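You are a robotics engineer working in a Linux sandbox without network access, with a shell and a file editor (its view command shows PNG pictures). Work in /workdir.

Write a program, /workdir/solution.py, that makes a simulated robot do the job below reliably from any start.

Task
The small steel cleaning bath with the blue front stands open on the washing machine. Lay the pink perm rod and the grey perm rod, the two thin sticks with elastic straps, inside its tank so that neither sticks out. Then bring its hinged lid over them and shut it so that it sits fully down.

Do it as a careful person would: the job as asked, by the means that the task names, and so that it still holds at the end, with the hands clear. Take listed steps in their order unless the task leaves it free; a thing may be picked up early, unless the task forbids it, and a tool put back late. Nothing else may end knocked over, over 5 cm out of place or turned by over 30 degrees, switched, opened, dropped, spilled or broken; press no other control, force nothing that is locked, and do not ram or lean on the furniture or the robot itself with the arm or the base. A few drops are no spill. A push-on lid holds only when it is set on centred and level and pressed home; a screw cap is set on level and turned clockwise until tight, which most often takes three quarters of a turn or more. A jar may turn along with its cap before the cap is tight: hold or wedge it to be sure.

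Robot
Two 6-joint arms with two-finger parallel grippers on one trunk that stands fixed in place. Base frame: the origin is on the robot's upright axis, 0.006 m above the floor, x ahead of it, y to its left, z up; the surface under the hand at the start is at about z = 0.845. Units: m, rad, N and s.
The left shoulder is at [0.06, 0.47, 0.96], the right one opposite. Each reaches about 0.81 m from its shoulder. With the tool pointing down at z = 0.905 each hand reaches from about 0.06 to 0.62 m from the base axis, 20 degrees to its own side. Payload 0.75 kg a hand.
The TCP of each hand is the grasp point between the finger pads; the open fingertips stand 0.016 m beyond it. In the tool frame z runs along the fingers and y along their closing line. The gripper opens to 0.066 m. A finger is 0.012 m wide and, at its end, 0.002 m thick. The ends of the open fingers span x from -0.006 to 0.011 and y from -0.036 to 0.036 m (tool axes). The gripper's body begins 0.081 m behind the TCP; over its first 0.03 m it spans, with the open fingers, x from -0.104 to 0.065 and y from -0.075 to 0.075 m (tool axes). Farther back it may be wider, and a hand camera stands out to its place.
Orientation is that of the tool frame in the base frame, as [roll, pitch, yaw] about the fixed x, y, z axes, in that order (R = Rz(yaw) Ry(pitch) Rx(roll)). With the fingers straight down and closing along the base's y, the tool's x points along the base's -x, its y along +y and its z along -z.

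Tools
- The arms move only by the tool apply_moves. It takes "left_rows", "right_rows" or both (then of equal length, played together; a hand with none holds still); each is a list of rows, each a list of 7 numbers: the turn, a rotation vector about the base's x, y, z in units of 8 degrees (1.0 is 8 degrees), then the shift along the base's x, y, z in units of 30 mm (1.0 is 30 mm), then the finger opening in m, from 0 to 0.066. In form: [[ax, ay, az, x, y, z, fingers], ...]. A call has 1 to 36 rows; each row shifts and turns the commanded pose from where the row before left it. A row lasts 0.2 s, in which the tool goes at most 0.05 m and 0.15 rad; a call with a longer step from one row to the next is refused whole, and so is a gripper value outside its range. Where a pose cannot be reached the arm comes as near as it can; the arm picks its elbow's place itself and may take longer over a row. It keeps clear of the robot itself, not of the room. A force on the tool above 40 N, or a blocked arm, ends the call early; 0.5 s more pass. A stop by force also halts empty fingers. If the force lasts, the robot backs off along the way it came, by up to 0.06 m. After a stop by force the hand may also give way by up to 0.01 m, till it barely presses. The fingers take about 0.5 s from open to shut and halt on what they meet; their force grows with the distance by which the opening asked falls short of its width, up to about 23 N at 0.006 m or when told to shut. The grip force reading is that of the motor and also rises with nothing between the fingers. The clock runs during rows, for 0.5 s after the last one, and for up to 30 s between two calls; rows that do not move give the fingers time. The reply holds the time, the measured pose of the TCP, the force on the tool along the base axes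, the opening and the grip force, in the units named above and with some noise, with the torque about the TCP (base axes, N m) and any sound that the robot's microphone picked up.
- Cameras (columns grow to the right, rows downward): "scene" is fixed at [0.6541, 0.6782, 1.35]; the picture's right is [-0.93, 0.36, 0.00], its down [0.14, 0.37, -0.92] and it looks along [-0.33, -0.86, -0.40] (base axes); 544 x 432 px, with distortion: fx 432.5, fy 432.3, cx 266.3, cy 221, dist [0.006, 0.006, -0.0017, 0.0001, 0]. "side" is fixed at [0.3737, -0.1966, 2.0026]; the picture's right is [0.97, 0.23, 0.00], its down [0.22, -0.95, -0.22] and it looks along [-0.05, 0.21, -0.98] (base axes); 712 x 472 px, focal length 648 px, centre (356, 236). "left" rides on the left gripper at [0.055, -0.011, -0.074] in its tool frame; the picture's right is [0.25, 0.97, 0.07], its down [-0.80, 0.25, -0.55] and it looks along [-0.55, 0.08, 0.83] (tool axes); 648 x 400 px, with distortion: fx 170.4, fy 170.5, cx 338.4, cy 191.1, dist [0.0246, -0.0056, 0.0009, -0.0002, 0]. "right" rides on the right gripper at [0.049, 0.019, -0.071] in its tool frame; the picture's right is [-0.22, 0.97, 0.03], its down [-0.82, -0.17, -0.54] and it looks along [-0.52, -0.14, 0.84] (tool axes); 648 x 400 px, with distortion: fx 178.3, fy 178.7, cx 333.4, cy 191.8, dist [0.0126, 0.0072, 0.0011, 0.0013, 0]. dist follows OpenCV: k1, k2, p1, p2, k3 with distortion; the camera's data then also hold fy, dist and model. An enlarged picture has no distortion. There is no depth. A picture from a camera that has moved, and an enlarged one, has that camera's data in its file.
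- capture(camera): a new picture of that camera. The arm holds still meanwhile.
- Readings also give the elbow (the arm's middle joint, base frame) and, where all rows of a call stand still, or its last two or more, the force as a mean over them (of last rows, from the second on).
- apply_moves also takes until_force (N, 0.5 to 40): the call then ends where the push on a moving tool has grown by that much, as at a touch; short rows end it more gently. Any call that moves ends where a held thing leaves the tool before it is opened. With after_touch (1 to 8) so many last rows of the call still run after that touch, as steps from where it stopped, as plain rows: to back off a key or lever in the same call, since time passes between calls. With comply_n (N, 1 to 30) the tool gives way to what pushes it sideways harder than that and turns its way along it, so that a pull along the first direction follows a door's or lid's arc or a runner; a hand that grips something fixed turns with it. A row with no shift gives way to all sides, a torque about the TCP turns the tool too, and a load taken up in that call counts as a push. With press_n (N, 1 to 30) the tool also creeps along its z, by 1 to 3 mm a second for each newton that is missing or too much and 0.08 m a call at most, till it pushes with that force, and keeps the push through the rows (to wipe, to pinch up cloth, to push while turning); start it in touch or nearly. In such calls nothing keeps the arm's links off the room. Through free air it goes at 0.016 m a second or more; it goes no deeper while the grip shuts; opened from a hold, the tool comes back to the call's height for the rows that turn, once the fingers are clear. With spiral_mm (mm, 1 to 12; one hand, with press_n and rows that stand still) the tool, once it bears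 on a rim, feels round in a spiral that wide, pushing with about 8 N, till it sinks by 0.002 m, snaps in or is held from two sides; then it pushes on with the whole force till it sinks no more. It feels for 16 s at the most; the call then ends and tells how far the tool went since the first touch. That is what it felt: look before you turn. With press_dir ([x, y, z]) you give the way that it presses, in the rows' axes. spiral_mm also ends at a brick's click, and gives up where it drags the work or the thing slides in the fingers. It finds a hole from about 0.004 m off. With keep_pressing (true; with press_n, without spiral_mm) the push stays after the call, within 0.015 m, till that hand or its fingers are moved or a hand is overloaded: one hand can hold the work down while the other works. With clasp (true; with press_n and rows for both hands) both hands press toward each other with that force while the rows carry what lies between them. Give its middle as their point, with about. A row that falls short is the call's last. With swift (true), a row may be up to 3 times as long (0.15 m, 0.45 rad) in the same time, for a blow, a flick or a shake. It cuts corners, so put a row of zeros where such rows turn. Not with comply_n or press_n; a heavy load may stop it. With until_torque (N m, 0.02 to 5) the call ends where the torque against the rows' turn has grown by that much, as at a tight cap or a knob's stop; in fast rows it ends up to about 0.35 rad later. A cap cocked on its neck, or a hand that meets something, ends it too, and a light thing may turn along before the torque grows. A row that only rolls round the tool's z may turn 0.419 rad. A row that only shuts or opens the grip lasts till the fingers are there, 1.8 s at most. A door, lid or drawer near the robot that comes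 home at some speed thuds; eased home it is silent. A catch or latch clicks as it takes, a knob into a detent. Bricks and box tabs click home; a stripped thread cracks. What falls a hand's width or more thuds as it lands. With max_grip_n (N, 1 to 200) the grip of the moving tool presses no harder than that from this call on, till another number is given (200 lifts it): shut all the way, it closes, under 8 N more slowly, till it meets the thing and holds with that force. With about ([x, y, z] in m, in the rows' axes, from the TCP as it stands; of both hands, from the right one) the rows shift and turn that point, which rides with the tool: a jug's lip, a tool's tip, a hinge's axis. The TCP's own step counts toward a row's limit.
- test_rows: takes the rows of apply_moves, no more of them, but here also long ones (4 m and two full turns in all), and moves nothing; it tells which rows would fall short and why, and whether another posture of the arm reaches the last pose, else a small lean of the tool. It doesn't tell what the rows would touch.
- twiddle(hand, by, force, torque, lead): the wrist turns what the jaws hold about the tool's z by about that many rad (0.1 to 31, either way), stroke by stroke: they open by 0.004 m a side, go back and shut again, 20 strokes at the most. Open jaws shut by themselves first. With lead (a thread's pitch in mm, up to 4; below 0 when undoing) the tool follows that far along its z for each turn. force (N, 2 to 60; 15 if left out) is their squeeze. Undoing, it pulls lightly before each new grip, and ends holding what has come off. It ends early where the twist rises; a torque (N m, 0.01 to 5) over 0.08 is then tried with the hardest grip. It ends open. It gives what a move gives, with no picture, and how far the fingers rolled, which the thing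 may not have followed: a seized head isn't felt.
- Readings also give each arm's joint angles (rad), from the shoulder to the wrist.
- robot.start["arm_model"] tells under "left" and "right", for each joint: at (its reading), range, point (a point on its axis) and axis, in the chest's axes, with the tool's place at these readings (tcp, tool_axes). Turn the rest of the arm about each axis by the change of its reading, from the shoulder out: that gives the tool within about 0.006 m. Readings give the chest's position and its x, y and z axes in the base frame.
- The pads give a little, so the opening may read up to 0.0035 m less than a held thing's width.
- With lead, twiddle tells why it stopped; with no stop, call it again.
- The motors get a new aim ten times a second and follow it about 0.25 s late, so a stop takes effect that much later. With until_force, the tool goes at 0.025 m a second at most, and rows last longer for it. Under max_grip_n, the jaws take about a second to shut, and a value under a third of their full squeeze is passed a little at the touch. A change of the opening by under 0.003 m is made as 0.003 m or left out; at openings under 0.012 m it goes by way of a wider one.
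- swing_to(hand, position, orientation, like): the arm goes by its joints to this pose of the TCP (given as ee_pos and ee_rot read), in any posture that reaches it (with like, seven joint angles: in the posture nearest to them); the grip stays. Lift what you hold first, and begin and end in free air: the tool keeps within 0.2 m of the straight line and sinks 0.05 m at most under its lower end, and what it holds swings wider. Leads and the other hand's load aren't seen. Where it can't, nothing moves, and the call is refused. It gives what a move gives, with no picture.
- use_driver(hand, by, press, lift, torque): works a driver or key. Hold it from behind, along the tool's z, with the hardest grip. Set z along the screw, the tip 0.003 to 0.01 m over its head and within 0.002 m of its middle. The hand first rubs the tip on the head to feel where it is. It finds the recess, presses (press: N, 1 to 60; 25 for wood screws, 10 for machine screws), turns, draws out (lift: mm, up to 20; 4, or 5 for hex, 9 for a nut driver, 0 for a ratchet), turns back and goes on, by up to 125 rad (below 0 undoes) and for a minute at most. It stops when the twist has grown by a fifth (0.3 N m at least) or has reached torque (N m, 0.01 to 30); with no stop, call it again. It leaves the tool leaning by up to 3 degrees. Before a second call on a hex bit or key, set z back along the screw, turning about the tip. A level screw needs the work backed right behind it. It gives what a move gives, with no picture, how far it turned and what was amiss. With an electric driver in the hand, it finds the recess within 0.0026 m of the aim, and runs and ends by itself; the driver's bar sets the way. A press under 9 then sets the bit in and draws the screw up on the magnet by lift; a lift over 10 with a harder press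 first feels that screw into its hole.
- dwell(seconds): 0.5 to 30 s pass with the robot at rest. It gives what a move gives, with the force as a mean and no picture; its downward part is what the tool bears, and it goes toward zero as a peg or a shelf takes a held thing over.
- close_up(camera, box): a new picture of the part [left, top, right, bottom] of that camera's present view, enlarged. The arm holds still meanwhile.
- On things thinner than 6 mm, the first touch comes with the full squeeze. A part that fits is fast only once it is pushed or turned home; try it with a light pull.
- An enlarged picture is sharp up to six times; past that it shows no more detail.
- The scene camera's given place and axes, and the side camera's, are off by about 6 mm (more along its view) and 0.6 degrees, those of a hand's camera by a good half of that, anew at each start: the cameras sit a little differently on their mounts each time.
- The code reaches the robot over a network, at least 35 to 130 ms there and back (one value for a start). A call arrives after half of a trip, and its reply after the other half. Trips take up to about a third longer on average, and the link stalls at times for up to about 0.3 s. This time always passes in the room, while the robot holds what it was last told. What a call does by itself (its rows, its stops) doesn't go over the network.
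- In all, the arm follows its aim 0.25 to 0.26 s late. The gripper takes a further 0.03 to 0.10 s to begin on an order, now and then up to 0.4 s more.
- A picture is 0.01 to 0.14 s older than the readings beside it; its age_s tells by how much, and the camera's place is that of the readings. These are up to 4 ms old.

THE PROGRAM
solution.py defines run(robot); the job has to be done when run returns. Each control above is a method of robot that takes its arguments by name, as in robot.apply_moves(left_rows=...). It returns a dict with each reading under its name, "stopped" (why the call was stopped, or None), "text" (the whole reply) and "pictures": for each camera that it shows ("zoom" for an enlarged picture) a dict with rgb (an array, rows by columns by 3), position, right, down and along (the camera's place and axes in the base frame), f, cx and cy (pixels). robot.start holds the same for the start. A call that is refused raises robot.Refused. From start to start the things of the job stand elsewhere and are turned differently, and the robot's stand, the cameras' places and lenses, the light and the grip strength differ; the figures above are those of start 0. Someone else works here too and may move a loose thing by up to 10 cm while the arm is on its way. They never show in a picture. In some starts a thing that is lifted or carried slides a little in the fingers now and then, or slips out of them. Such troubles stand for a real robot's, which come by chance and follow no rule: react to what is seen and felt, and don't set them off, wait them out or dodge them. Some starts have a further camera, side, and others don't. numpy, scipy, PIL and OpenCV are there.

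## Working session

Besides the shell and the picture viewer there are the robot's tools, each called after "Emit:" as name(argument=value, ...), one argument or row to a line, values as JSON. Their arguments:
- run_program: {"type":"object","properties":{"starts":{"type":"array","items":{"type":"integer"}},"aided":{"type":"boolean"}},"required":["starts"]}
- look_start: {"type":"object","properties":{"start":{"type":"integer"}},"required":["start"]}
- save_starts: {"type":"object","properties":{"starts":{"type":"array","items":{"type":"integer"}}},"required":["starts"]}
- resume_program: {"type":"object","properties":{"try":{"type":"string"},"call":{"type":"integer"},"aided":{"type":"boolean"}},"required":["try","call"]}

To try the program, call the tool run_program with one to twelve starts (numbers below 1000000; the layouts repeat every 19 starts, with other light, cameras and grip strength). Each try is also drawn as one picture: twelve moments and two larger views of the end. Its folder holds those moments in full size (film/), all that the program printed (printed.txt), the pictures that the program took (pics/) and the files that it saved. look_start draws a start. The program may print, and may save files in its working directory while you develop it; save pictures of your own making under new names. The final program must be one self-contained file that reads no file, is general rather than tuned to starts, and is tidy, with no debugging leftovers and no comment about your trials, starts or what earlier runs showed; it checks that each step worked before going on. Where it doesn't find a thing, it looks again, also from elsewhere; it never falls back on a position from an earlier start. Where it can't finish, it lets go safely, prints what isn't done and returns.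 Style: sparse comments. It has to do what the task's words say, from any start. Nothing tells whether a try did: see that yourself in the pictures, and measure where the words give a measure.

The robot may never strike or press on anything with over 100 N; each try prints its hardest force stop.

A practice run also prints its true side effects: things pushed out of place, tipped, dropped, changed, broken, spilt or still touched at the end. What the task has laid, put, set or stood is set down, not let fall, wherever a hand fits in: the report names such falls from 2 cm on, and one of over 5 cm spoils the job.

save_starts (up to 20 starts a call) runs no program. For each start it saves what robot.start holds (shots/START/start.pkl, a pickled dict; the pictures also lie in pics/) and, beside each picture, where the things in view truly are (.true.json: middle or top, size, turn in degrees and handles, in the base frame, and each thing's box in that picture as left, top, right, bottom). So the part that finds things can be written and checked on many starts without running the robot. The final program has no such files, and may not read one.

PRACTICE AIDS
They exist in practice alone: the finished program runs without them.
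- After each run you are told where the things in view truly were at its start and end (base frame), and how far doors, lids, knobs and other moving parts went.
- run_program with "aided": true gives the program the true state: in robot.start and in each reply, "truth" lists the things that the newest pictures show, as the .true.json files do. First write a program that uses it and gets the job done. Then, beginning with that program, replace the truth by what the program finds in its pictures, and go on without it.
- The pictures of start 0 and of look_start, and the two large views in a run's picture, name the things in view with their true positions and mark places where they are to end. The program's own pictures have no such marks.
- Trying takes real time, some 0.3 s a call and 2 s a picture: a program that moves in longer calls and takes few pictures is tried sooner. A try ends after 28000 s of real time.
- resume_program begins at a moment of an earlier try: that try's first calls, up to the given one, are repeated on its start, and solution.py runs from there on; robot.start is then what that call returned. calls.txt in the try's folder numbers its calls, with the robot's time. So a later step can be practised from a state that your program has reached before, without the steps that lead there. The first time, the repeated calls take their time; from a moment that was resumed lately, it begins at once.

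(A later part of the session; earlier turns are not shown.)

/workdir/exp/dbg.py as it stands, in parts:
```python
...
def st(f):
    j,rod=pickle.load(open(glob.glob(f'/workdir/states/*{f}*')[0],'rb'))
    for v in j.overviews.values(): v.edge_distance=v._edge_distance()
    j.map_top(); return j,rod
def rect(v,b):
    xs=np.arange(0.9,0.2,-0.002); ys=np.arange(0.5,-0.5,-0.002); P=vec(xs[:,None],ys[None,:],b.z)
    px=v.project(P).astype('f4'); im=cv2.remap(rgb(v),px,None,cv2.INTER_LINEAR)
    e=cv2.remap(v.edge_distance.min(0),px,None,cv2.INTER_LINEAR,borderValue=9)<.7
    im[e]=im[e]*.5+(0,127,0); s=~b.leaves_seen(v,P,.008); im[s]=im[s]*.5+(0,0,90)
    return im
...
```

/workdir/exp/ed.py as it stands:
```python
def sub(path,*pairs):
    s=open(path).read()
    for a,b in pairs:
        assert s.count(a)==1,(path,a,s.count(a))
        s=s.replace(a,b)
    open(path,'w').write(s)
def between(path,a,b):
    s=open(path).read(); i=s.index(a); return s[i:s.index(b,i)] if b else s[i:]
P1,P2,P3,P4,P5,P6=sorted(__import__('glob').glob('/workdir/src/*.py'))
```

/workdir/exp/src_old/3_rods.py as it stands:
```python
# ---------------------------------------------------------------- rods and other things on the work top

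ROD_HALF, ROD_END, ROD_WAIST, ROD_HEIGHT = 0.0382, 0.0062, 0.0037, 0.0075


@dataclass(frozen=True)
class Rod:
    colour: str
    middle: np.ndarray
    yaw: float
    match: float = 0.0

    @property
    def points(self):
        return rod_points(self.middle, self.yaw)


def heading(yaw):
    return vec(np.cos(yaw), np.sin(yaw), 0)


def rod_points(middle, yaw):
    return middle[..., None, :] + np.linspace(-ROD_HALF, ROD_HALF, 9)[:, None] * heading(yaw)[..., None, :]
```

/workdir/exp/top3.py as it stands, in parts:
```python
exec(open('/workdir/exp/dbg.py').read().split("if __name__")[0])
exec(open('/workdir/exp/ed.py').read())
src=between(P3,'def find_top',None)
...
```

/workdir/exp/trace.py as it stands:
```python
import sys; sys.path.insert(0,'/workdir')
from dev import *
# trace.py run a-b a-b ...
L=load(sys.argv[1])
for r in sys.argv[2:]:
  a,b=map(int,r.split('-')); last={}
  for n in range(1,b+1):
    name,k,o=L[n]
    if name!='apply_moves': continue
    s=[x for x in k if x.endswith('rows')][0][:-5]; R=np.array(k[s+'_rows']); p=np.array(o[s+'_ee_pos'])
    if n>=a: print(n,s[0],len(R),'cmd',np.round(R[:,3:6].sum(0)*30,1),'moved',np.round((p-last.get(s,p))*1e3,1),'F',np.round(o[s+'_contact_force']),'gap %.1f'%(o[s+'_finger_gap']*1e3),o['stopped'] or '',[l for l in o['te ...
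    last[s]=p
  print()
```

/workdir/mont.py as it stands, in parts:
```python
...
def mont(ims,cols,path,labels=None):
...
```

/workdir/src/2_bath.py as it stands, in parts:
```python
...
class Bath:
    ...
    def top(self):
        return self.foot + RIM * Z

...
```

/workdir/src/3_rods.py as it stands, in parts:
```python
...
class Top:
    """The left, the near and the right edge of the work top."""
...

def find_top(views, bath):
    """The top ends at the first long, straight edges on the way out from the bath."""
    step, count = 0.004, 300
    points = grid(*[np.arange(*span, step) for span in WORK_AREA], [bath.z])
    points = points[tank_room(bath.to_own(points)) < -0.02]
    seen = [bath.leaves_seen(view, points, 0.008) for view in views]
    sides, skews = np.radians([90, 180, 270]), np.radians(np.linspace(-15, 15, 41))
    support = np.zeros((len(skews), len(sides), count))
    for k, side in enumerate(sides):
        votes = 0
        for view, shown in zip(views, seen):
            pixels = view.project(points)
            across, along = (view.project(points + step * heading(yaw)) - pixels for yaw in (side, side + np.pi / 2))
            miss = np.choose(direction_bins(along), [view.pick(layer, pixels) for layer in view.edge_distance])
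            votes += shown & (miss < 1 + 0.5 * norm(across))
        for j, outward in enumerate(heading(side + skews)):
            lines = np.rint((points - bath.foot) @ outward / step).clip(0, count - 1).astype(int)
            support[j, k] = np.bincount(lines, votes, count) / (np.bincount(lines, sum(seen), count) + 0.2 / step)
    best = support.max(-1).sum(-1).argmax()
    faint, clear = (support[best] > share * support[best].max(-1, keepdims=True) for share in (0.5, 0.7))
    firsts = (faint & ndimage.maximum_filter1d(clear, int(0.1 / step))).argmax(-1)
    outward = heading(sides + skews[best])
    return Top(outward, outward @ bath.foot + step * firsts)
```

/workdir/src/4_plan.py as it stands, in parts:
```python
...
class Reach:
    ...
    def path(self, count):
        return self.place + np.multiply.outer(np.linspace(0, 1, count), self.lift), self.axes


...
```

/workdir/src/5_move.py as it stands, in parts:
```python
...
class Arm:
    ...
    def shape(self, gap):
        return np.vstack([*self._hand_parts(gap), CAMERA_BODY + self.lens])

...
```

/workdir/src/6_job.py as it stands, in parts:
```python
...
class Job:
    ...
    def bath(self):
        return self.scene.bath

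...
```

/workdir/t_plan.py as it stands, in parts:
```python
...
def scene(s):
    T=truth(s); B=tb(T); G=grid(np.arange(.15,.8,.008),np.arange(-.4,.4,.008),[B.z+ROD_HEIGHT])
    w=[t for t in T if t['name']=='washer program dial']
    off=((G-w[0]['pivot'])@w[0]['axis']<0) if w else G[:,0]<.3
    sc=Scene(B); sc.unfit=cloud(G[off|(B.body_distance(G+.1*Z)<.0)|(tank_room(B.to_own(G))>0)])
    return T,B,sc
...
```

```bash
cd /workdir; grep -H "plan\|hover off\|touch\| gap\|SETBACK" runs/021*/log.txt | sed 's/runs.021_start//; s/.log.txt//; s/fix.*//' | cut -c1-110; cat runs/019_start236553/printed.txt; ls runs/019_start236553/pics/*.png | sed 's/.*pics.//' | tr '\n' ' '
```

```text
14: 28 193s hover off [-1.7 -0.6  0. ] 0.2724 lean 0 
14: 39 212s touch 0.004144
14: 40 214s gap 0.011
14: 44 224s plan left False 6.738 [0.325 0.076 0.861] room 0.07262
14: 54 260s drop left 0.003994 [-0.6  0.1  4. ] gap 0.011
14: 81 396s hover off [-7.6  3.   0. ] 0.15 lean -30 
14: 83 400s hover off [-0.02  -0.094  0.   ] -0.1652 lean -30 
14: 93 416s touch -0.001749
14: 94 418s gap 0.011
14:102 435s plan right True 5.048 [ 0.42  -0.036  0.95 ] room 0.1129
14:119 491s drop left -6.739e-05 [ 0.673 -0.262 -0.067] gap 0.0113
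14:145 590s hover off [-0.236 -0.558  0.   ] -0.0292 lean 0 
14:158 612s touch -0.003703
14:159 614s gap 0.0113
14:163 624s plan right True 0.5735 [ 0.399 -0.046  0.95 ] room 0.09094
14:178 673s drop left -0.001269 [ 0.056 -0.523 -1.269] gap 0.011
190014: 13  61s SETBACK the hands do not see the bath where it should be
190014: 50 293s hover off [3.4 0.8 0. ] 1.181 lean 0 
190014: 64 314s touch -0.008969
190014: 65 317s gap 0.0113
190014: 69 327s plan left False 8.497 [0.349 0.057 0.86 ] room 0.04291
190014: 81 369s drop left -0.003816 [ 1.4 -2.1 -3.8] gap 0.0111
190014:107 501s hover off [-3.   9.5  0. ] 0.6556 lean -30 
190014:109 505s hover off [-0.012  0.4    0.   ] -0.242 lean -30 
190014:118 519s touch 0.0005625
190014:119 521s gap 0
190014:119 521s SETBACK the pink rod is not between the fingers
190014:147 655s hover off [-4.2 10.7  0. ] -0.3708 lean -30 
190014:149 659s hover off [0.123 0.982 0.   ] 0.5944 lean -30 
190014:158 682s touch 0.004456
190014:159 685s gap 0.0113
190014:167 704s plan right True 7.835 [ 0.392 -0.041  0.949] room 0.07446
190014:182 757s drop left 0.00036 [0.857 0.698 0.36 ] gap 0.0113
190014:204 847s hover off [-6.2 -3.   0. ] 0.186 lean 0 
190014:206 851s hover off [-0.108 -0.161  0.   ] -0.07919 lean 0 
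190014:218 872s touch 0.0001927
190014:219 875s gap 0.0111
190014:223 885s plan right True 0.4915 [ 0.461 -0.029  0.949] room 0.1446
190014:239 938s drop left -0.003634 [-0.3 -1.4 -3.6] gap 0.0111
33: 28 205s hover off [1.4 2.  0. ] -0.196 lean 0 
33: 40 224s touch -0.001355
33: 41 226s gap 0.0111
33: 45 235s plan left False 10.16 [0.336 0.054 0.863] room 0.03828
33: 57 273s drop left -0.001278 [ 0.794 -1.096 -1.278] gap 0.0111
33: 83 390s hover off [-4.3  5.4  0. ] 0.08566 lean -22 
33: 85 394s hover off [-0.256 -0.145  0.   ] -0.04963 lean -22 
33: 94 407s touch 0.00484
33: 95 409s gap 0.0114
33: 99 418s plan right True 7.89 [ 0.378 -0.035  0.951] room 0.07187
33:115 469s drop left -0.0003258 [-1.9  0.5 -0.3] gap 0.0113
33:133 535s hover off [-7.4 -2.8  0. ] -0.7427 lean 0 
33:135 540s hover off [-0.328 -0.281  0.   ] -0.2556 lean 0 
33:145 555s touch 0.004591
33:146 558s gap 0.0111
33:150 568s plan right True 0.5084 [ 0.453 -0.022  0.951] room 0.1482
33:165 617s drop left 0.0003447 [-0.368 -0.621  0.345] gap 0.0111
380033: 28 213s hover off [-3.   0.8  0. ] -0.154 lean 0 
380033: 39 230s touch 0.002666
380033: 40 232s gap 0.0112
380033: 44 242s plan left False 9.873 [0.33  0.092 0.859] room 0.0341
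380033: 55 287s drop left 0.003954 [ 1.1 -0.4  4. ] gap 0.0112
380033: 82 430s hover off [-0.8 10.6  0. ] 0.7667 lean -30 
380033: 85 435s hover off [0.426 0.059 0.   ] 0.2112 lean -30 
380033: 95 451s touch -0.0005424
380033: 96 453s gap 0.0112
380033:104 471s plan right True 3.922 [ 0.4   -0.031  0.948] room 0.09214
380033:121 522s drop left -0.001279 [-0.362  0.774 -1.279] gap 0.0112
380033:139 596s hover off [-3.6  4.6  0. ] -0.6015 lean 0 
380033:150 615s touch -0.0002633
380033:151 618s gap 0.0112
380033:155 627s plan right True 0.6144 [ 0.456 -0.023  0.948] room 0.1451
380033:172 686s drop left -0.0008322 [-0.066 -0.839 -0.832] gap 0.0112
570052: 28 207s hover off [-0.2 -2.2  0. ] -0.7111 lean 0 
570052: 39 224s touch 0.002346
570052: 40 226s gap 0.0112
570052: 44 236s plan left False 11.18 [0.334 0.2   0.859] room 0.04986
570052: 56 267s drop left -0.0009647 [ 0.137 -0.579 -0.965] gap 0.0112
570052: 79 371s hover off [-2.6 -2.6  0. ] 1.84 lean 7 
570052: 90 392s touch -0.000249
570052: 91 395s gap 0.0124
570052: 95 404s plan right True 4.832 [ 0.423 -0.018  0.948] room 0.1208
570052:111 459s drop left -0.0008135 [-0.107  0.107 -0.814] gap 0.0121
570052:128 523s hover off [0.3 4.  0. ] -0.2363 lean 0 
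570052:140 542s touch -0.002895
570052:141 545s gap 0.0112
570052:145 555s plan right True 0.9441 [ 0.386 -0.055  0.948] room 0.07963
570052:161 608s drop left 0.0005337 [0.81  0.374 0.534] gap 0.0112
972852: 27 188s hover off [-6.9  8.3  0. ] 0.02923 lean 0 
972852: 29 192s hover off [ 0.29  -0.341  0.   ] -0.2752 lean 0 
972852: 40 211s touch 0.001987
972852: 41 213s gap 0.0111
972852: 45 223s plan left False 8.398 [0.368 0.071 0.851] room 0.06647
972852: 55 261s drop left 0.01004 [ 0.2  1.2 10. ] gap 0.0111
972852: 83 376s hover off [ 6.5 -1.1  0. ] 1.224 lean -7 
972852: 85 380s hover off [-0.35 -0.05  0.  ] -0.0652 lean -7 
972852: 96 397s touch 0.003142
972852: 97 399s gap 0.0126
972852:105 417s plan right True 7.042 [ 0.426 -0.015  0.939] room 0.1135
972852:122 466s drop left -0.003239 [-0.1 -1.9 -3.2] gap 0.0126
972852:143 543s hover off [-7.1  5.   0. ] -6.262 lean 7 
972852:145 547s hover off [-1.067 -1.02   0.   ] 0.4032 lean 7 
972852:156 565s touch 0.0006132
972852:157 567s gap 0.0112
972852:161 576s plan right True 1.668 [ 0.463 -0.017  0.939] room 0.1503
972852:176 627s drop left 0.001082 [ 0.103 -0.66   1.082] gap 0.0112
Both rods lie in the tank and the lid is shut.
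000_left.png 000_right.png 000_scene.png 000_side.png 004_scene.png 005_side.png 006_zoom.png 008_zoom.png 012_left.png 017_right.png 020_side.png 021_zoom.png 024_side.png 026_left.png 027_zoom.png 028_side.png 032_left.png 033_zoom.png 036_zoom.png 037_zoom.png 041_side.png 043_zoom.png 044_side.png 069_side.png 095_side.png 096_zoom.png 099_right.png 100_zoom.png 103_side.png 105_zoom.png 107_zoom.png 108_side.png 126_side.png 129_right.png 130_side.png 132_right.png 150_right.png 152_side.png 153_zoom.png 156_right.png 157_zoom.png 159_right.png 160_zoom.png 164_zoom.png 166_zoom.png 167_side.png 184_side.png 186_right.png 187_side.png 190_right.png 208_right.png 209_right.png 213_side.png 215_zoom.png 217_side.png 219_side.png 234_side.png 235_zoom.png 236_zoom.png 239_side.png 241_zoom.png 243_side.png 245_side.png 266_zoom.png 270_side.png 271_zoom.png 272_zoom.png 
```

```bash
cd /workdir; export OMP_NUM_THREADS=1 OPENBLAS_NUM_THREADS=1; cp -r src exp/src_021; grep -H "mugs" runs/021*/log.txt | sed 's/runs.021_start//; s/.log.txt//; s/[0-9]*s mugs.*top//' | awk '{printf "%s | ", $0} NR%4==0{print ""}'; echo; head -12 runs/021_start190014/log.txt | cut -c1-170; python exp/trace.py 021_start190014 110-120 150-159; SRC=src_021 python exp/relay_dump.py 021_start14 30
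cat > exp/d2.py <<'E'
exec(open('/workdir/exp/dbg.py').read().split("if __name__")[0])
j,rod=st('021_start14_'); I=[rect(v,j.bath) for v in j.overviews.values()]
for im in I:
    for n,d in zip(j.scene.top.outward,j.scene.top.offsets):
        a=np.cross(Z,n); cv2.line(im,*[(int((0.5-p[1])/.002),int((0.9-p[0])/.002)) for p in [n*d+a*s for s in(-1,1)]],(255,0,0),1)
for f in('215_zoom','235_zoom'): 
    im=cv2.imread(f'/workdir/runs/019_start236553/pics/{f}.png')[...,::-1]; I.append(cv2.resize(im,(500,im.shape[0]*500//im.shape[1])))
mont(I,3,'/workdir/v/a.png')
E
python exp/d2.py
```

```text
14:  4   [ 0.216 -0.302  0.376] 0.592 | 14: 12   [ 0.217 -0.301  0.375] 0.592 | 14: 14   [ 0.217 -0.301  0.375] 0.592 | 14: 17   [ 0.221 -0.301  0.375] 0.596 | 
14: 20  [ 0.217 -0.301  0.375] 0.592 | 14: 23  [ 0.226 -0.258  0.366] 0.592 | 14: 62  [ 0.226 -0.258  0.366] 0.592 | 14: 67  [ 0.217 -0.301  0.375] 0.592 | 
14: 71  [ 0.217 -0.301  0.375] 0.592 | 14: 74  [ 0.221 -0.301  0.375] 0.596 | 14:128  [ 0.221 -0.301  0.375] 0.596 | 14:136  [ 0.221 -0.301  0.375] 0.596 | 
14:139  [ 0.221 -0.301  0.375] 0.596 | 190014:  4   [ 0.174 -0.324  0.418] 0.592 | 190014: 25  [ 0.214 -0.312  0.382] 0.596 | 190014: 33  [ 0.203 -0.31   0.389] 0.592 | 
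190014: 35  [ 0.203 -0.31   0.389] 0.592 | 190014: 38  [ 0.207 -0.31   0.389] 0.596 | 190014: 41  [ 0.203 -0.31   0.389] 0.592 | 190014: 46  [ 0.207 -0.31   0.389] 0.596 | 
190014: 89  [ 0.207 -0.31   0.389] 0.596 | 190014: 94  [ 0.203 -0.31   0.389] 0.592 | 190014: 97  [ 0.203 -0.31   0.389] 0.592 | 190014:100  [ 0.203 -0.31   0.389] 0.592 | 
190014:130  [ 0.203 -0.311  0.389] 0.592 | 190014:135  [ 0.207 -0.311  0.389] 0.596 | 190014:138  [ 0.203 -0.311  0.389] 0.592 | 190014:141  [ 0.207 -0.311  0.389] 0.596 | 
190014:191  [ 0.207 -0.311  0.389] 0.596 | 190014:194  [ 0.207 -0.311  0.389] 0.596 | 190014:197  [ 0.207 -0.311  0.389] 0.596 | 33:  4   [ 0.215 -0.3    0.381] 0.596 | 
33: 12   [ 0.221 -0.301  0.371] 0.592 | 33: 14   [ 0.221 -0.301  0.371] 0.592 | 33: 17   [ 0.215 -0.3    0.381] 0.596 | 33: 20   [ 0.221 -0.301  0.371] 0.592 | 
33: 23  [ 0.221 -0.301  0.371] 0.592 | 33: 65  [ 0.225 -0.301  0.371] 0.596 | 33: 71  [ 0.221 -0.301  0.371] 0.592 | 33: 74  [ 0.221 -0.301  0.371] 0.592 | 
33: 77  [ 0.221 -0.301  0.371] 0.592 | 33:124  [ 0.221 -0.301  0.371] 0.592 | 33:128  [ 0.221 -0.301  0.371] 0.592 | 380033:  4   [ 0.214 -0.309  0.378] 0.592 | 
380033: 12   [ 0.211 -0.306  0.381] 0.592 | 380033: 14   [ 0.211 -0.306  0.381] 0.592 | 380033: 17   [ 0.215 -0.306  0.381] 0.596 | 380033: 20  [ 0.211 -0.306  0.381] 0.592 | 
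380033: 23  [ 0.216 -0.303  0.376] 0.592 | 380033: 63  [ 0.216 -0.303  0.376] 0.592 | 380033: 68  [ 0.215 -0.306  0.381] 0.596 | 380033: 72  [ 0.216 -0.303  0.376] 0.592 | 
380033: 75  [ 0.216 -0.303  0.376] 0.592 | 380033:130  [ 0.211 -0.302  0.381] 0.592 | 380033:133  [ 0.211 -0.306  0.381] 0.592 | 570052:  4   [ 0.208 -0.306  0.388] 0.596 | 
570052: 12   [ 0.213 -0.298  0.379] 0.592 | 570052: 14   [ 0.213 -0.298  0.379] 0.592 | 570052: 17   [ 0.213 -0.298  0.383] 0.596 | 570052: 20   [ 0.213 -0.298  0.383] 0.596 | 
570052: 23  [ 0.213 -0.298  0.383] 0.596 | 570052: 64  [ 0.213 -0.298  0.383] 0.596 | 570052: 67  [ 0.213 -0.298  0.383] 0.596 | 570052: 70  [ 0.213 -0.298  0.383] 0.596 | 
570052: 73  [ 0.213 -0.298  0.383] 0.596 | 570052:120  [ 0.213 -0.298  0.383] 0.596 | 570052:123  [ 0.213 -0.298  0.383] 0.596 | 972852:  4   [ 0.188 -0.319  0.404] 0.592 | 
972852: 12   [ 0.222 -0.313  0.374] 0.596 | 972852: 14   [ 0.222 -0.309  0.374] 0.596 | 972852: 18   [ 0.213 -0.308  0.379] 0.592 | 972852: 22   [ 0.213 -0.308  0.379] 0.592 | 
972852: 63  [ 0.213 -0.308  0.379] 0.592 | 972852: 64  [ 0.213 -0.308  0.379] 0.592 | 972852: 69  [ 0.218 -0.309  0.374] 0.592 | 972852: 73  [ 0.222 -0.309  0.374] 0.596 | 
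972852: 76  [ 0.222 -0.309  0.374] 0.596 | 972852:131  [ 0.222 -0.309  0.37 ] 0.592 | 972852:134  [ 0.213 -0.308  0.383] 0.596 | 972852:139  [ 0.213 -0.308  0.383] 0.596 | 

  4  20s bath <bath [ 0.433 -0.079  0.846] 25.4 lid 102.7> ((0.8287 3.565) (0.7482 2.685))
  4  21s mugs () top [ 0.174 -0.324  0.418] 0.592
 13  61s bath <bath [ 0.426 -0.065  0.848] 25.6 lid 101.7> ((0.8127 3.575) (0.825 2.667) (0.4778 2.852) (0.6179 3.191))
 13  61s SETBACK the hands do not see the bath where it should be
 25 117s bath <bath [ 0.418 -0.048  0.852] 25.3 lid 100.7> ((0.7532 3.571) (0.7608 2.678) (0.679 1.905) (0.7072 3.168))
 25 118s mugs ([0.776 0.196 0.852]) top [ 0.214 -0.312  0.382] 0.596
 33 166s bath <bath [ 0.418 -0.049  0.853] 25.4 lid 100.8> ((0.7835 3.774) (0.8507 2.685) (0.6991 2.383) (0.6914 3.478))
 33 167s mugs () top [ 0.203 -0.31   0.389] 0.592
 35 180s mugs () top [ 0.203 -0.31   0.389] 0.592
 36 182s spot side <pink [0.399 0.198 0.86 ] 19 h37.5 m0.93>
 38 192s register left 0.7539 0.4569 [-0.197  0.021 -0.188] [-0.4  0.9  4.1]
 38 192s zeros [-0.29   0.511  0.277 -1.016  0.052 -0.092] [ 2.9 -6.  -8.5]
111 r 4 cmd [0. 0. 0.] moved [-0.4  0.2  0.1] F [ -4. -15.   0.] gap 35.9  
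112 r 5 cmd [  8.2  -3.2 -20.7] moved [  5.1   0.2 -15.9] F [1. 8. 7.] gap 35.9  
113 r 4 cmd [  3.5  -0.4 -12.1] moved [  3.6  -0.1 -11.6] F [ 2. 10.  6.] gap 35.9  
114 r 3 cmd [ 1.5 -0.1 -6.3] moved [ 2.4 -1.1 -7.4] F [1. 4. 6.] gap 35.9  
115 r 3 cmd [ 0.7  1.6 -3.1] moved [ 2.3  0.8 -3.4] F [ -4. -13.   3.] gap 36.1  
116 r 3 cmd [-1.9  0.9 -3.9] moved [0.  0.  0.1] F [1. 7. 8.] gap 35.9  
117 r 3 cmd [-0.7  0.9 -3.1] moved [-0.1  0.3 -0.2] F [ 3. 17. 13.] gap 35.5  
118 r 1 cmd [0.  0.  4.4] moved [-0.1  0.  -0.1] F [-2. -8.  5.] gap 35.3  
119 r 4 cmd [ 0.   0.  -6.3] moved [-0.8  2.2  1.7] F [ 5. 22. 16.] gap 0.0  
120 r 4 cmd [0. 0. 0.] moved [-0.5  0.3  0.4] F [-2. -5. -1.] gap 19.9  

151 r 4 cmd [0. 0. 0.] moved [0.  0.2 0.8] F [ -9. -31.  -3.] gap 35.7  
152 r 5 cmd [  8.3   0.9 -19.8] moved [  6.4   3.1 -14.7] F [1. 6. 7.] gap 35.7  
153 r 4 cmd [  2.2   0.3 -16.1] moved [  3.2  -0.2 -14.7] F [2. 8. 6.] gap 35.7  
154 r 3 cmd [ 1.6  3.3 -4.9] moved [ 0.8  1.6 -7.7] F [-3. -4.  5.] gap 35.7  
155 r 3 cmd [ 1.3  0.3 -4. ] moved [ 0.9  0.9 -2.3] F [-10. -27.   1.] gap 35.7  
156 r 3 cmd [ 0.9 -0.7 -4.5] moved [0.3 0.2 0.1] F [-5. -2. 11.] gap 35.7  
157 r 3 cmd [ 0.8 -0.3 -3.5] moved [ 0.2  0.3 -0.2] F [ 1. 16. 18.] gap 35.9  
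158 r 1 cmd [0.  0.  4.9] moved [0.  0.  0.1] F [ 1. 15. 14.] gap 35.9  
159 r 4 cmd [ 0.   0.  -6.3] moved [ 1.3 -0.8 -2.7] F [-10. -26.   6.] gap 11.3  

021_start14 24 pink [0.389 0.209 0.861] left False cost 6.7 [0.325 0.076 0.861]
end at 30
```

View /workdir/v/a.png

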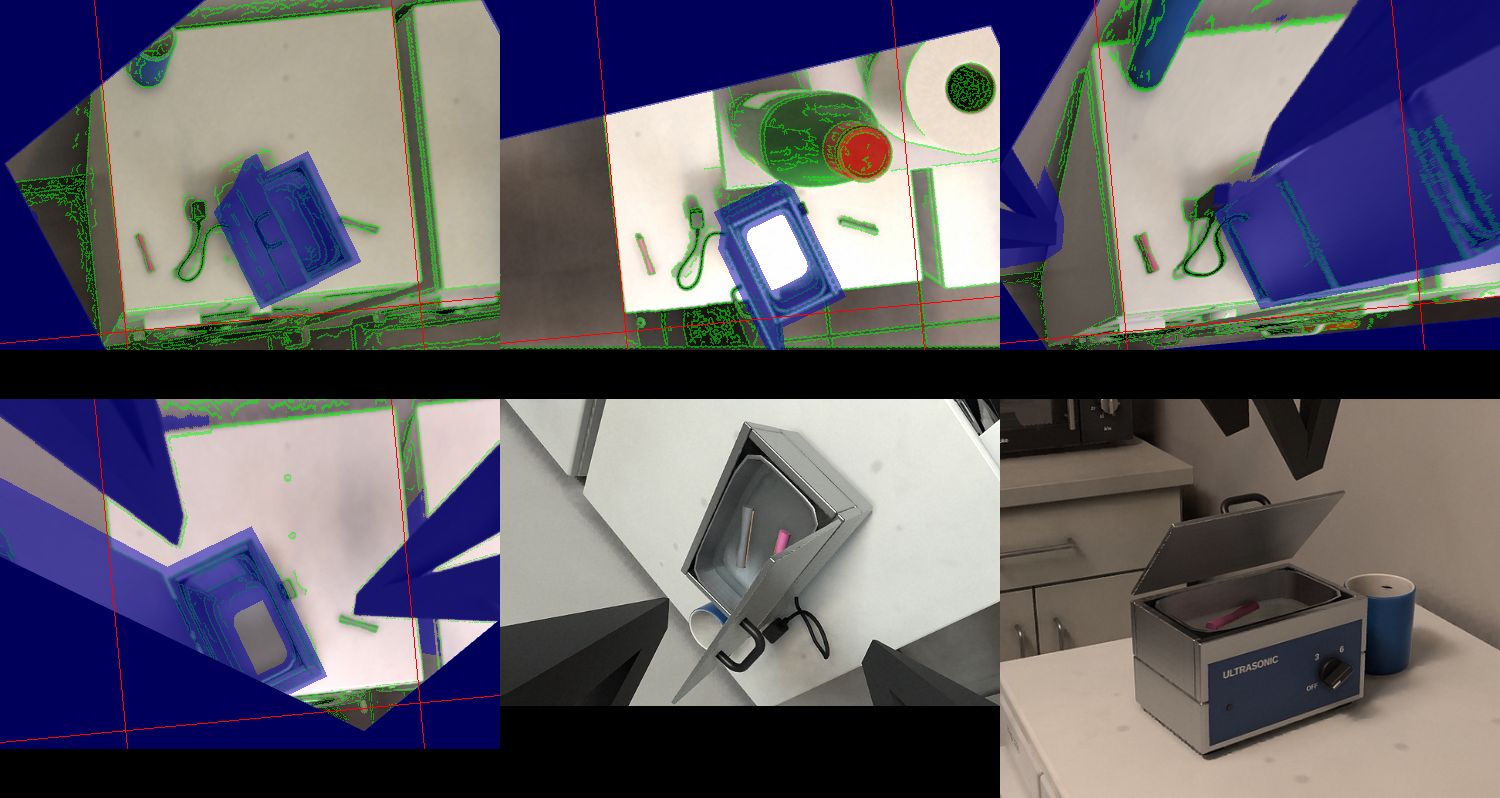

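```bash
cd /workdir; export OMP_NUM_THREADS=1 OPENBLAS_NUM_THREADS=1
(ls runs | grep ^021 | SRC=src_021 xargs -P2 -I{} python exp/relay_dump.py {} 105 >/dev/null 2>&1)
cat > exp/top4.py <<'E'
exec(open('/workdir/exp/dbg.py').read().split("if __name__")[0])
exec(open('/workdir/exp/ed.py').read())
src=between(P3,'def find_top',None).replace('return Top(outward, outward @ bath.foot + step * firsts)','return support[best],firsts')
d=dict(vars(dev)); exec(src,d)
for f in sorted(glob.glob('/workdir/states/*')):
    j,rod=st(os.path.basename(f)[:-4]); S,F=d['find_top'](list(j.overviews.values()),j.bath)
    print(f[-14:-4],' | '.join('in %2d at %2d max %2d'%(100*s[:f-2].max(),100*s[f:f+3].max(),100*s.max()) for s,f in zip(S,F)),' near',' '.join('%2d'%(x*100) for x in S[1][F[1]-(13 if 'start14_2' in f else 2):F[1]+5]))
E
python exp/top4.py
```

```text
t446527_23 in 15 at 60 max 60 | in 11 at 44 max 55 | in 12 at 56 max 64  near  1  7 29 40 44 43 36
rt60223_17 in 16 at 65 max 65 | in  7 at 50 max 50 | in 19 at 50 max 57  near  2  6 29 50 39 25 26
t117287_23 in 14 at 62 max 62 | in  6 at 46 max 46 | in  5 at 62 max 62  near  2 13 26 39 46 23 24
t187933_27 in 10 at 63 max 63 | in 10 at 53 max 53 | in 17 at 74 max 74  near  1  3 38 53 36 30 29
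t667374_30 in 18 at 68 max 68 | in  9 at 39 max 43 | in 15 at 60 max 66  near  7 20 38 39 34 39 25
rt90294_18 in 11 at 55 max 55 | in  9 at 51 max 60 | in 18 at 65 max 65  near  1 15 32 42 51 46 39
rt13615_28 in 14 at 64 max 64 | in 12 at 52 max 52 | in 13 at 73 max 73  near 24 25 33 50 52 49 44
t177658_28 in 16 at 48 max 48 | in  9 at 61 max 61 | in 14 at 68 max 72  near  2 26 61 54 49 43 29
t335028_28 in 20 at 42 max 42 | in  9 at 49 max 54 | in 16 at 57 max 57  near  1 16 49 38 21 17 38
t341353_33 in 11 at 55 max 55 | in 10 at 46 max 46 | in 13 at 61 max 61  near 11 18 37 46 40 28 40
t435639_24 in 31 at 49 max 49 | in  7 at 61 max 61 | in 14 at 56 max 56  near  0  9 57 61 51 51 44
t466729_32 in 11 at 72 max 72 | in 17 at 63 max 63 | in 15 at 43 max 57  near  0 27 57 63 27 16 28
t475314_29 in 15 at 75 max 75 | in  3 at 25 max 46 | in 19 at 46 max 57  near  3 17 24 25 17 19 35
t591014_29 in 11 at 29 max 31 | in  8 at 35 max 47 | in  6 at 60 max 64  near 10 16 32 35 35 34 47
t600947_31 in 30 at 72 max 72 | in 13 at 51 max 51 | in 10 at 55 max 58  near  3 13 25 51 38 29 35
t658962_29 in 14 at 53 max 53 | in 11 at 53 max 53 | in 13 at 52 max 64  near  1 10 38 53 31 12 15
t818770_32 in 12 at 61 max 61 | in 10 at 56 max 56 | in 12 at 50 max 50  near  3 24 41 56 38 43 38
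t829887_21 in 21 at 56 max 56 | in  7 at 45 max 45 | in 18 at 32 max 47  near  0 13 38 45 38 38 41
972852_119 in 15 at 57 max 57 | in  6 at 40 max 40 | in 12 at 47 max 47  near  5 14 27 40 39 33 29
t972852_26 in 12 at 49 max 49 | in  4 at 39 max 39 | in 10 at 45 max 54  near  1  5 23 39 34 26 22
t972852_65 in 14 at 56 max 56 | in  4 at 40 max 40 | in 11 at 45 max 52  near  1  5 21 40 35 26 20
start14_24 in 14 at 51 max 51 | in 38 at 35 max 57 | in  7 at 54 max 54  near  1 20 30 37 38 34 29 22 17 20 23 20 28 35 33 35 37 37
t190014_47 in 13 at 68 max 68 | in  4 at 36 max 48 | in 11 at 57 max 62  near  0 16 34 36 35 29 25
start33_24 in 13 at 47 max 47 | in  6 at 54 max 54 | in 10 at 64 max 64  near  0  6 33 52 54 45 47
t380033_24 in 12 at 46 max 46 | in  5 at 40 max 40 | in 12 at 66 max 66  near  6 19 31 40 39 30 32
t570052_24 in 12 at 56 max 56 | in  6 at 47 max 47 | in  9 at 60 max 65  near  3 14 38 47 40 37 31
t972852_23 in 14 at 50 max 50 | in  7 at 38 max 38 | in 12 at 45 max 51  near  2 10 24 38 31 26 25
```

```bash
cd /workdir && ls && wc -l src/* && grep -n "def find_top" -A90 src/3_rods.py
```

```text
__pycache__
build.sh
dev.py
exp
final.py
lidset
meas.py
mont.py
o.txt
o3.txt
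pics
pics.py
rect.py
runs
set
shots
show.py
solution.py
src
start0
states
summ.py
t_bath.py
t_plan.py
t_rod.py
v
  200 src/1_robot.py
  376 src/2_bath.py
  239 src/3_rods.py
  318 src/4_plan.py
  245 src/5_move.py
  458 src/6_job.py
 1836 total
215:def find_top(views, bath):
216-    """The top ends at the first long, straight edges on the way out from the bath."""
217-    step, count = 0.004, 300
218-    points = grid(*[np.arange(*span, step) for span in WORK_AREA], [bath.z])
219-    points = points[tank_room(bath.to_own(points)) < -0.02]
220-    seen = [bath.leaves_seen(view, points, 0.008) for view in views]
221-    sides, skews = np.radians([90, 180, 270]), np.radians(np.linspace(-15, 15, 41))
222-    support = np.zeros((len(skews), len(sides), count))
223-    for k, side in enumerate(sides):
224-        votes = 0
225-        for view, shown in zip(views, seen):
226-            pixels = view.project(points)
227-            across, along = (view.project(points + step * heading(yaw)) - pixels for yaw in (side, side + np.pi / 2))
228-            miss = np.choose(direction_bins(along), [view.pick(layer, pixels) for layer in view.edge_distance])
229-            votes += shown & (miss < 1 + 0.5 * norm(across))
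230-        for j, outward in enumerate(heading(side + skews)):
231-            lines = np.rint((points - bath.foot) @ outward / step).clip(0, count - 1).astype(int)
232-            support[j, k] = np.bincount(lines, votes, count) / (np.bincount(lines, sum(seen), count) + 0.2 / step)
233-    best = support.max(-1).sum(-1).argmax()
234-    faint, clear = (support[best] > share * support[best].max(-1, keepdims=True) for share in (0.5, 0.7))
235-    firsts = (faint & ndimage.maximum_filter1d(clear, int(0.1 / step))).argmax(-1)
236-    outward = heading(sides + skews[best])
237-    return Top(outward, outward @ bath.foot + step * firsts)
238-
239-
```

```bash
cd /workdir && cat exp/top3.py; echo ------; cat exp/top4.py; echo -----; cat exp/ed.py; cat build.sh final.py
```

```text
exec(open('/workdir/exp/dbg.py').read().split("if __name__")[0])
exec(open('/workdir/exp/ed.py').read())
src=between(P3,'def find_top',None)
var={'0.7':src}
F={}
for k,s in var.items(): d=dict(vars(dev)); exec(s,d); F[k]=d['find_top']
E={k:[] for k in F}
for f in sorted(glob.glob('/workdir/states/*')):
    j,rod=st(os.path.basename(f)[:-4]); V=j.overviews; ref=F['0.7'](list(V.values()),j.bath); r0=ref.offsets-ref.outward@j.bath.foot
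    row=[f[-14:-4],'%.3f'%ref.offsets[::2].sum()]
    for k,g in F.items():
        row.append('|')
        for names in (list(V),['scene'],['scene','left'],['scene','right']):
            t=g([V[n] for n in names],j.bath); e=np.rint((t.offsets-t.outward@j.bath.foot-r0)*1e3).astype(int); row.append('ok' if np.abs(e).max()<=8 else ','.join(map(str,e)))
    print(*row)
------
exec(open('/workdir/exp/dbg.py').read().split("if __name__")[0])
exec(open('/workdir/exp/ed.py').read())
src=between(P3,'def find_top',None).replace('return Top(outward, outward @ bath.foot + step * firsts)','return support[best],firsts')
d=dict(vars(dev)); exec(src,d)
for f in sorted(glob.glob('/workdir/states/*')):
    j,rod=st(os.path.basename(f)[:-4]); S,F=d['find_top'](list(j.overviews.values()),j.bath)
    print(f[-14:-4],' | '.join('in %2d at %2d max %2d'%(100*s[:f-2].max(),100*s[f:f+3].max(),100*s.max()) for s,f in zip(S,F)),' near',' '.join('%2d'%(x*100) for x in S[1][F[1]-(13 if 'start14_2' in f else 2):F[1]+5]))
-----
def sub(path,*pairs):
    s=open(path).read()
    for a,b in pairs:
        assert s.count(a)==1,(path,a,s.count(a))
        s=s.replace(a,b)
    open(path,'w').write(s)
def between(path,a,b):
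    s=open(path).read(); i=s.index(a); return s[i:s.index(b,i)] if b else s[i:]
P1,P2,P3,P4,P5,P6=sorted(__import__('glob').glob('/workdir/src/*.py'))
#!/bin/bash
# dev build: ./build.sh [side] ["rod slip bath"]  (camera to hide, faults to fake)
cd /workdir; (cat src/*.py exp/rec.py exp/fault.py; echo "DROP=('$1',); FAULTS='$2'"; cat exp/wrap.py) > solution.py; python -m py_compile solution.py
import glob,re,py_compile
s=''.join(open(f).read() for f in sorted(glob.glob('/workdir/src/*.py')))
s=s.replace('def note(*words):\n    pass\n\n\n','')
s=re.sub(r'(?m)^ *note\(.*\n','',s)
assert 'note' not in s
open('/workdir/solution.py','w').write(s); py_compile.compile('/workdir/solution.py',doraise=True)
print(len(s.split('\n')),'lines; longest',max(map(len,s.split('\n'))))
```

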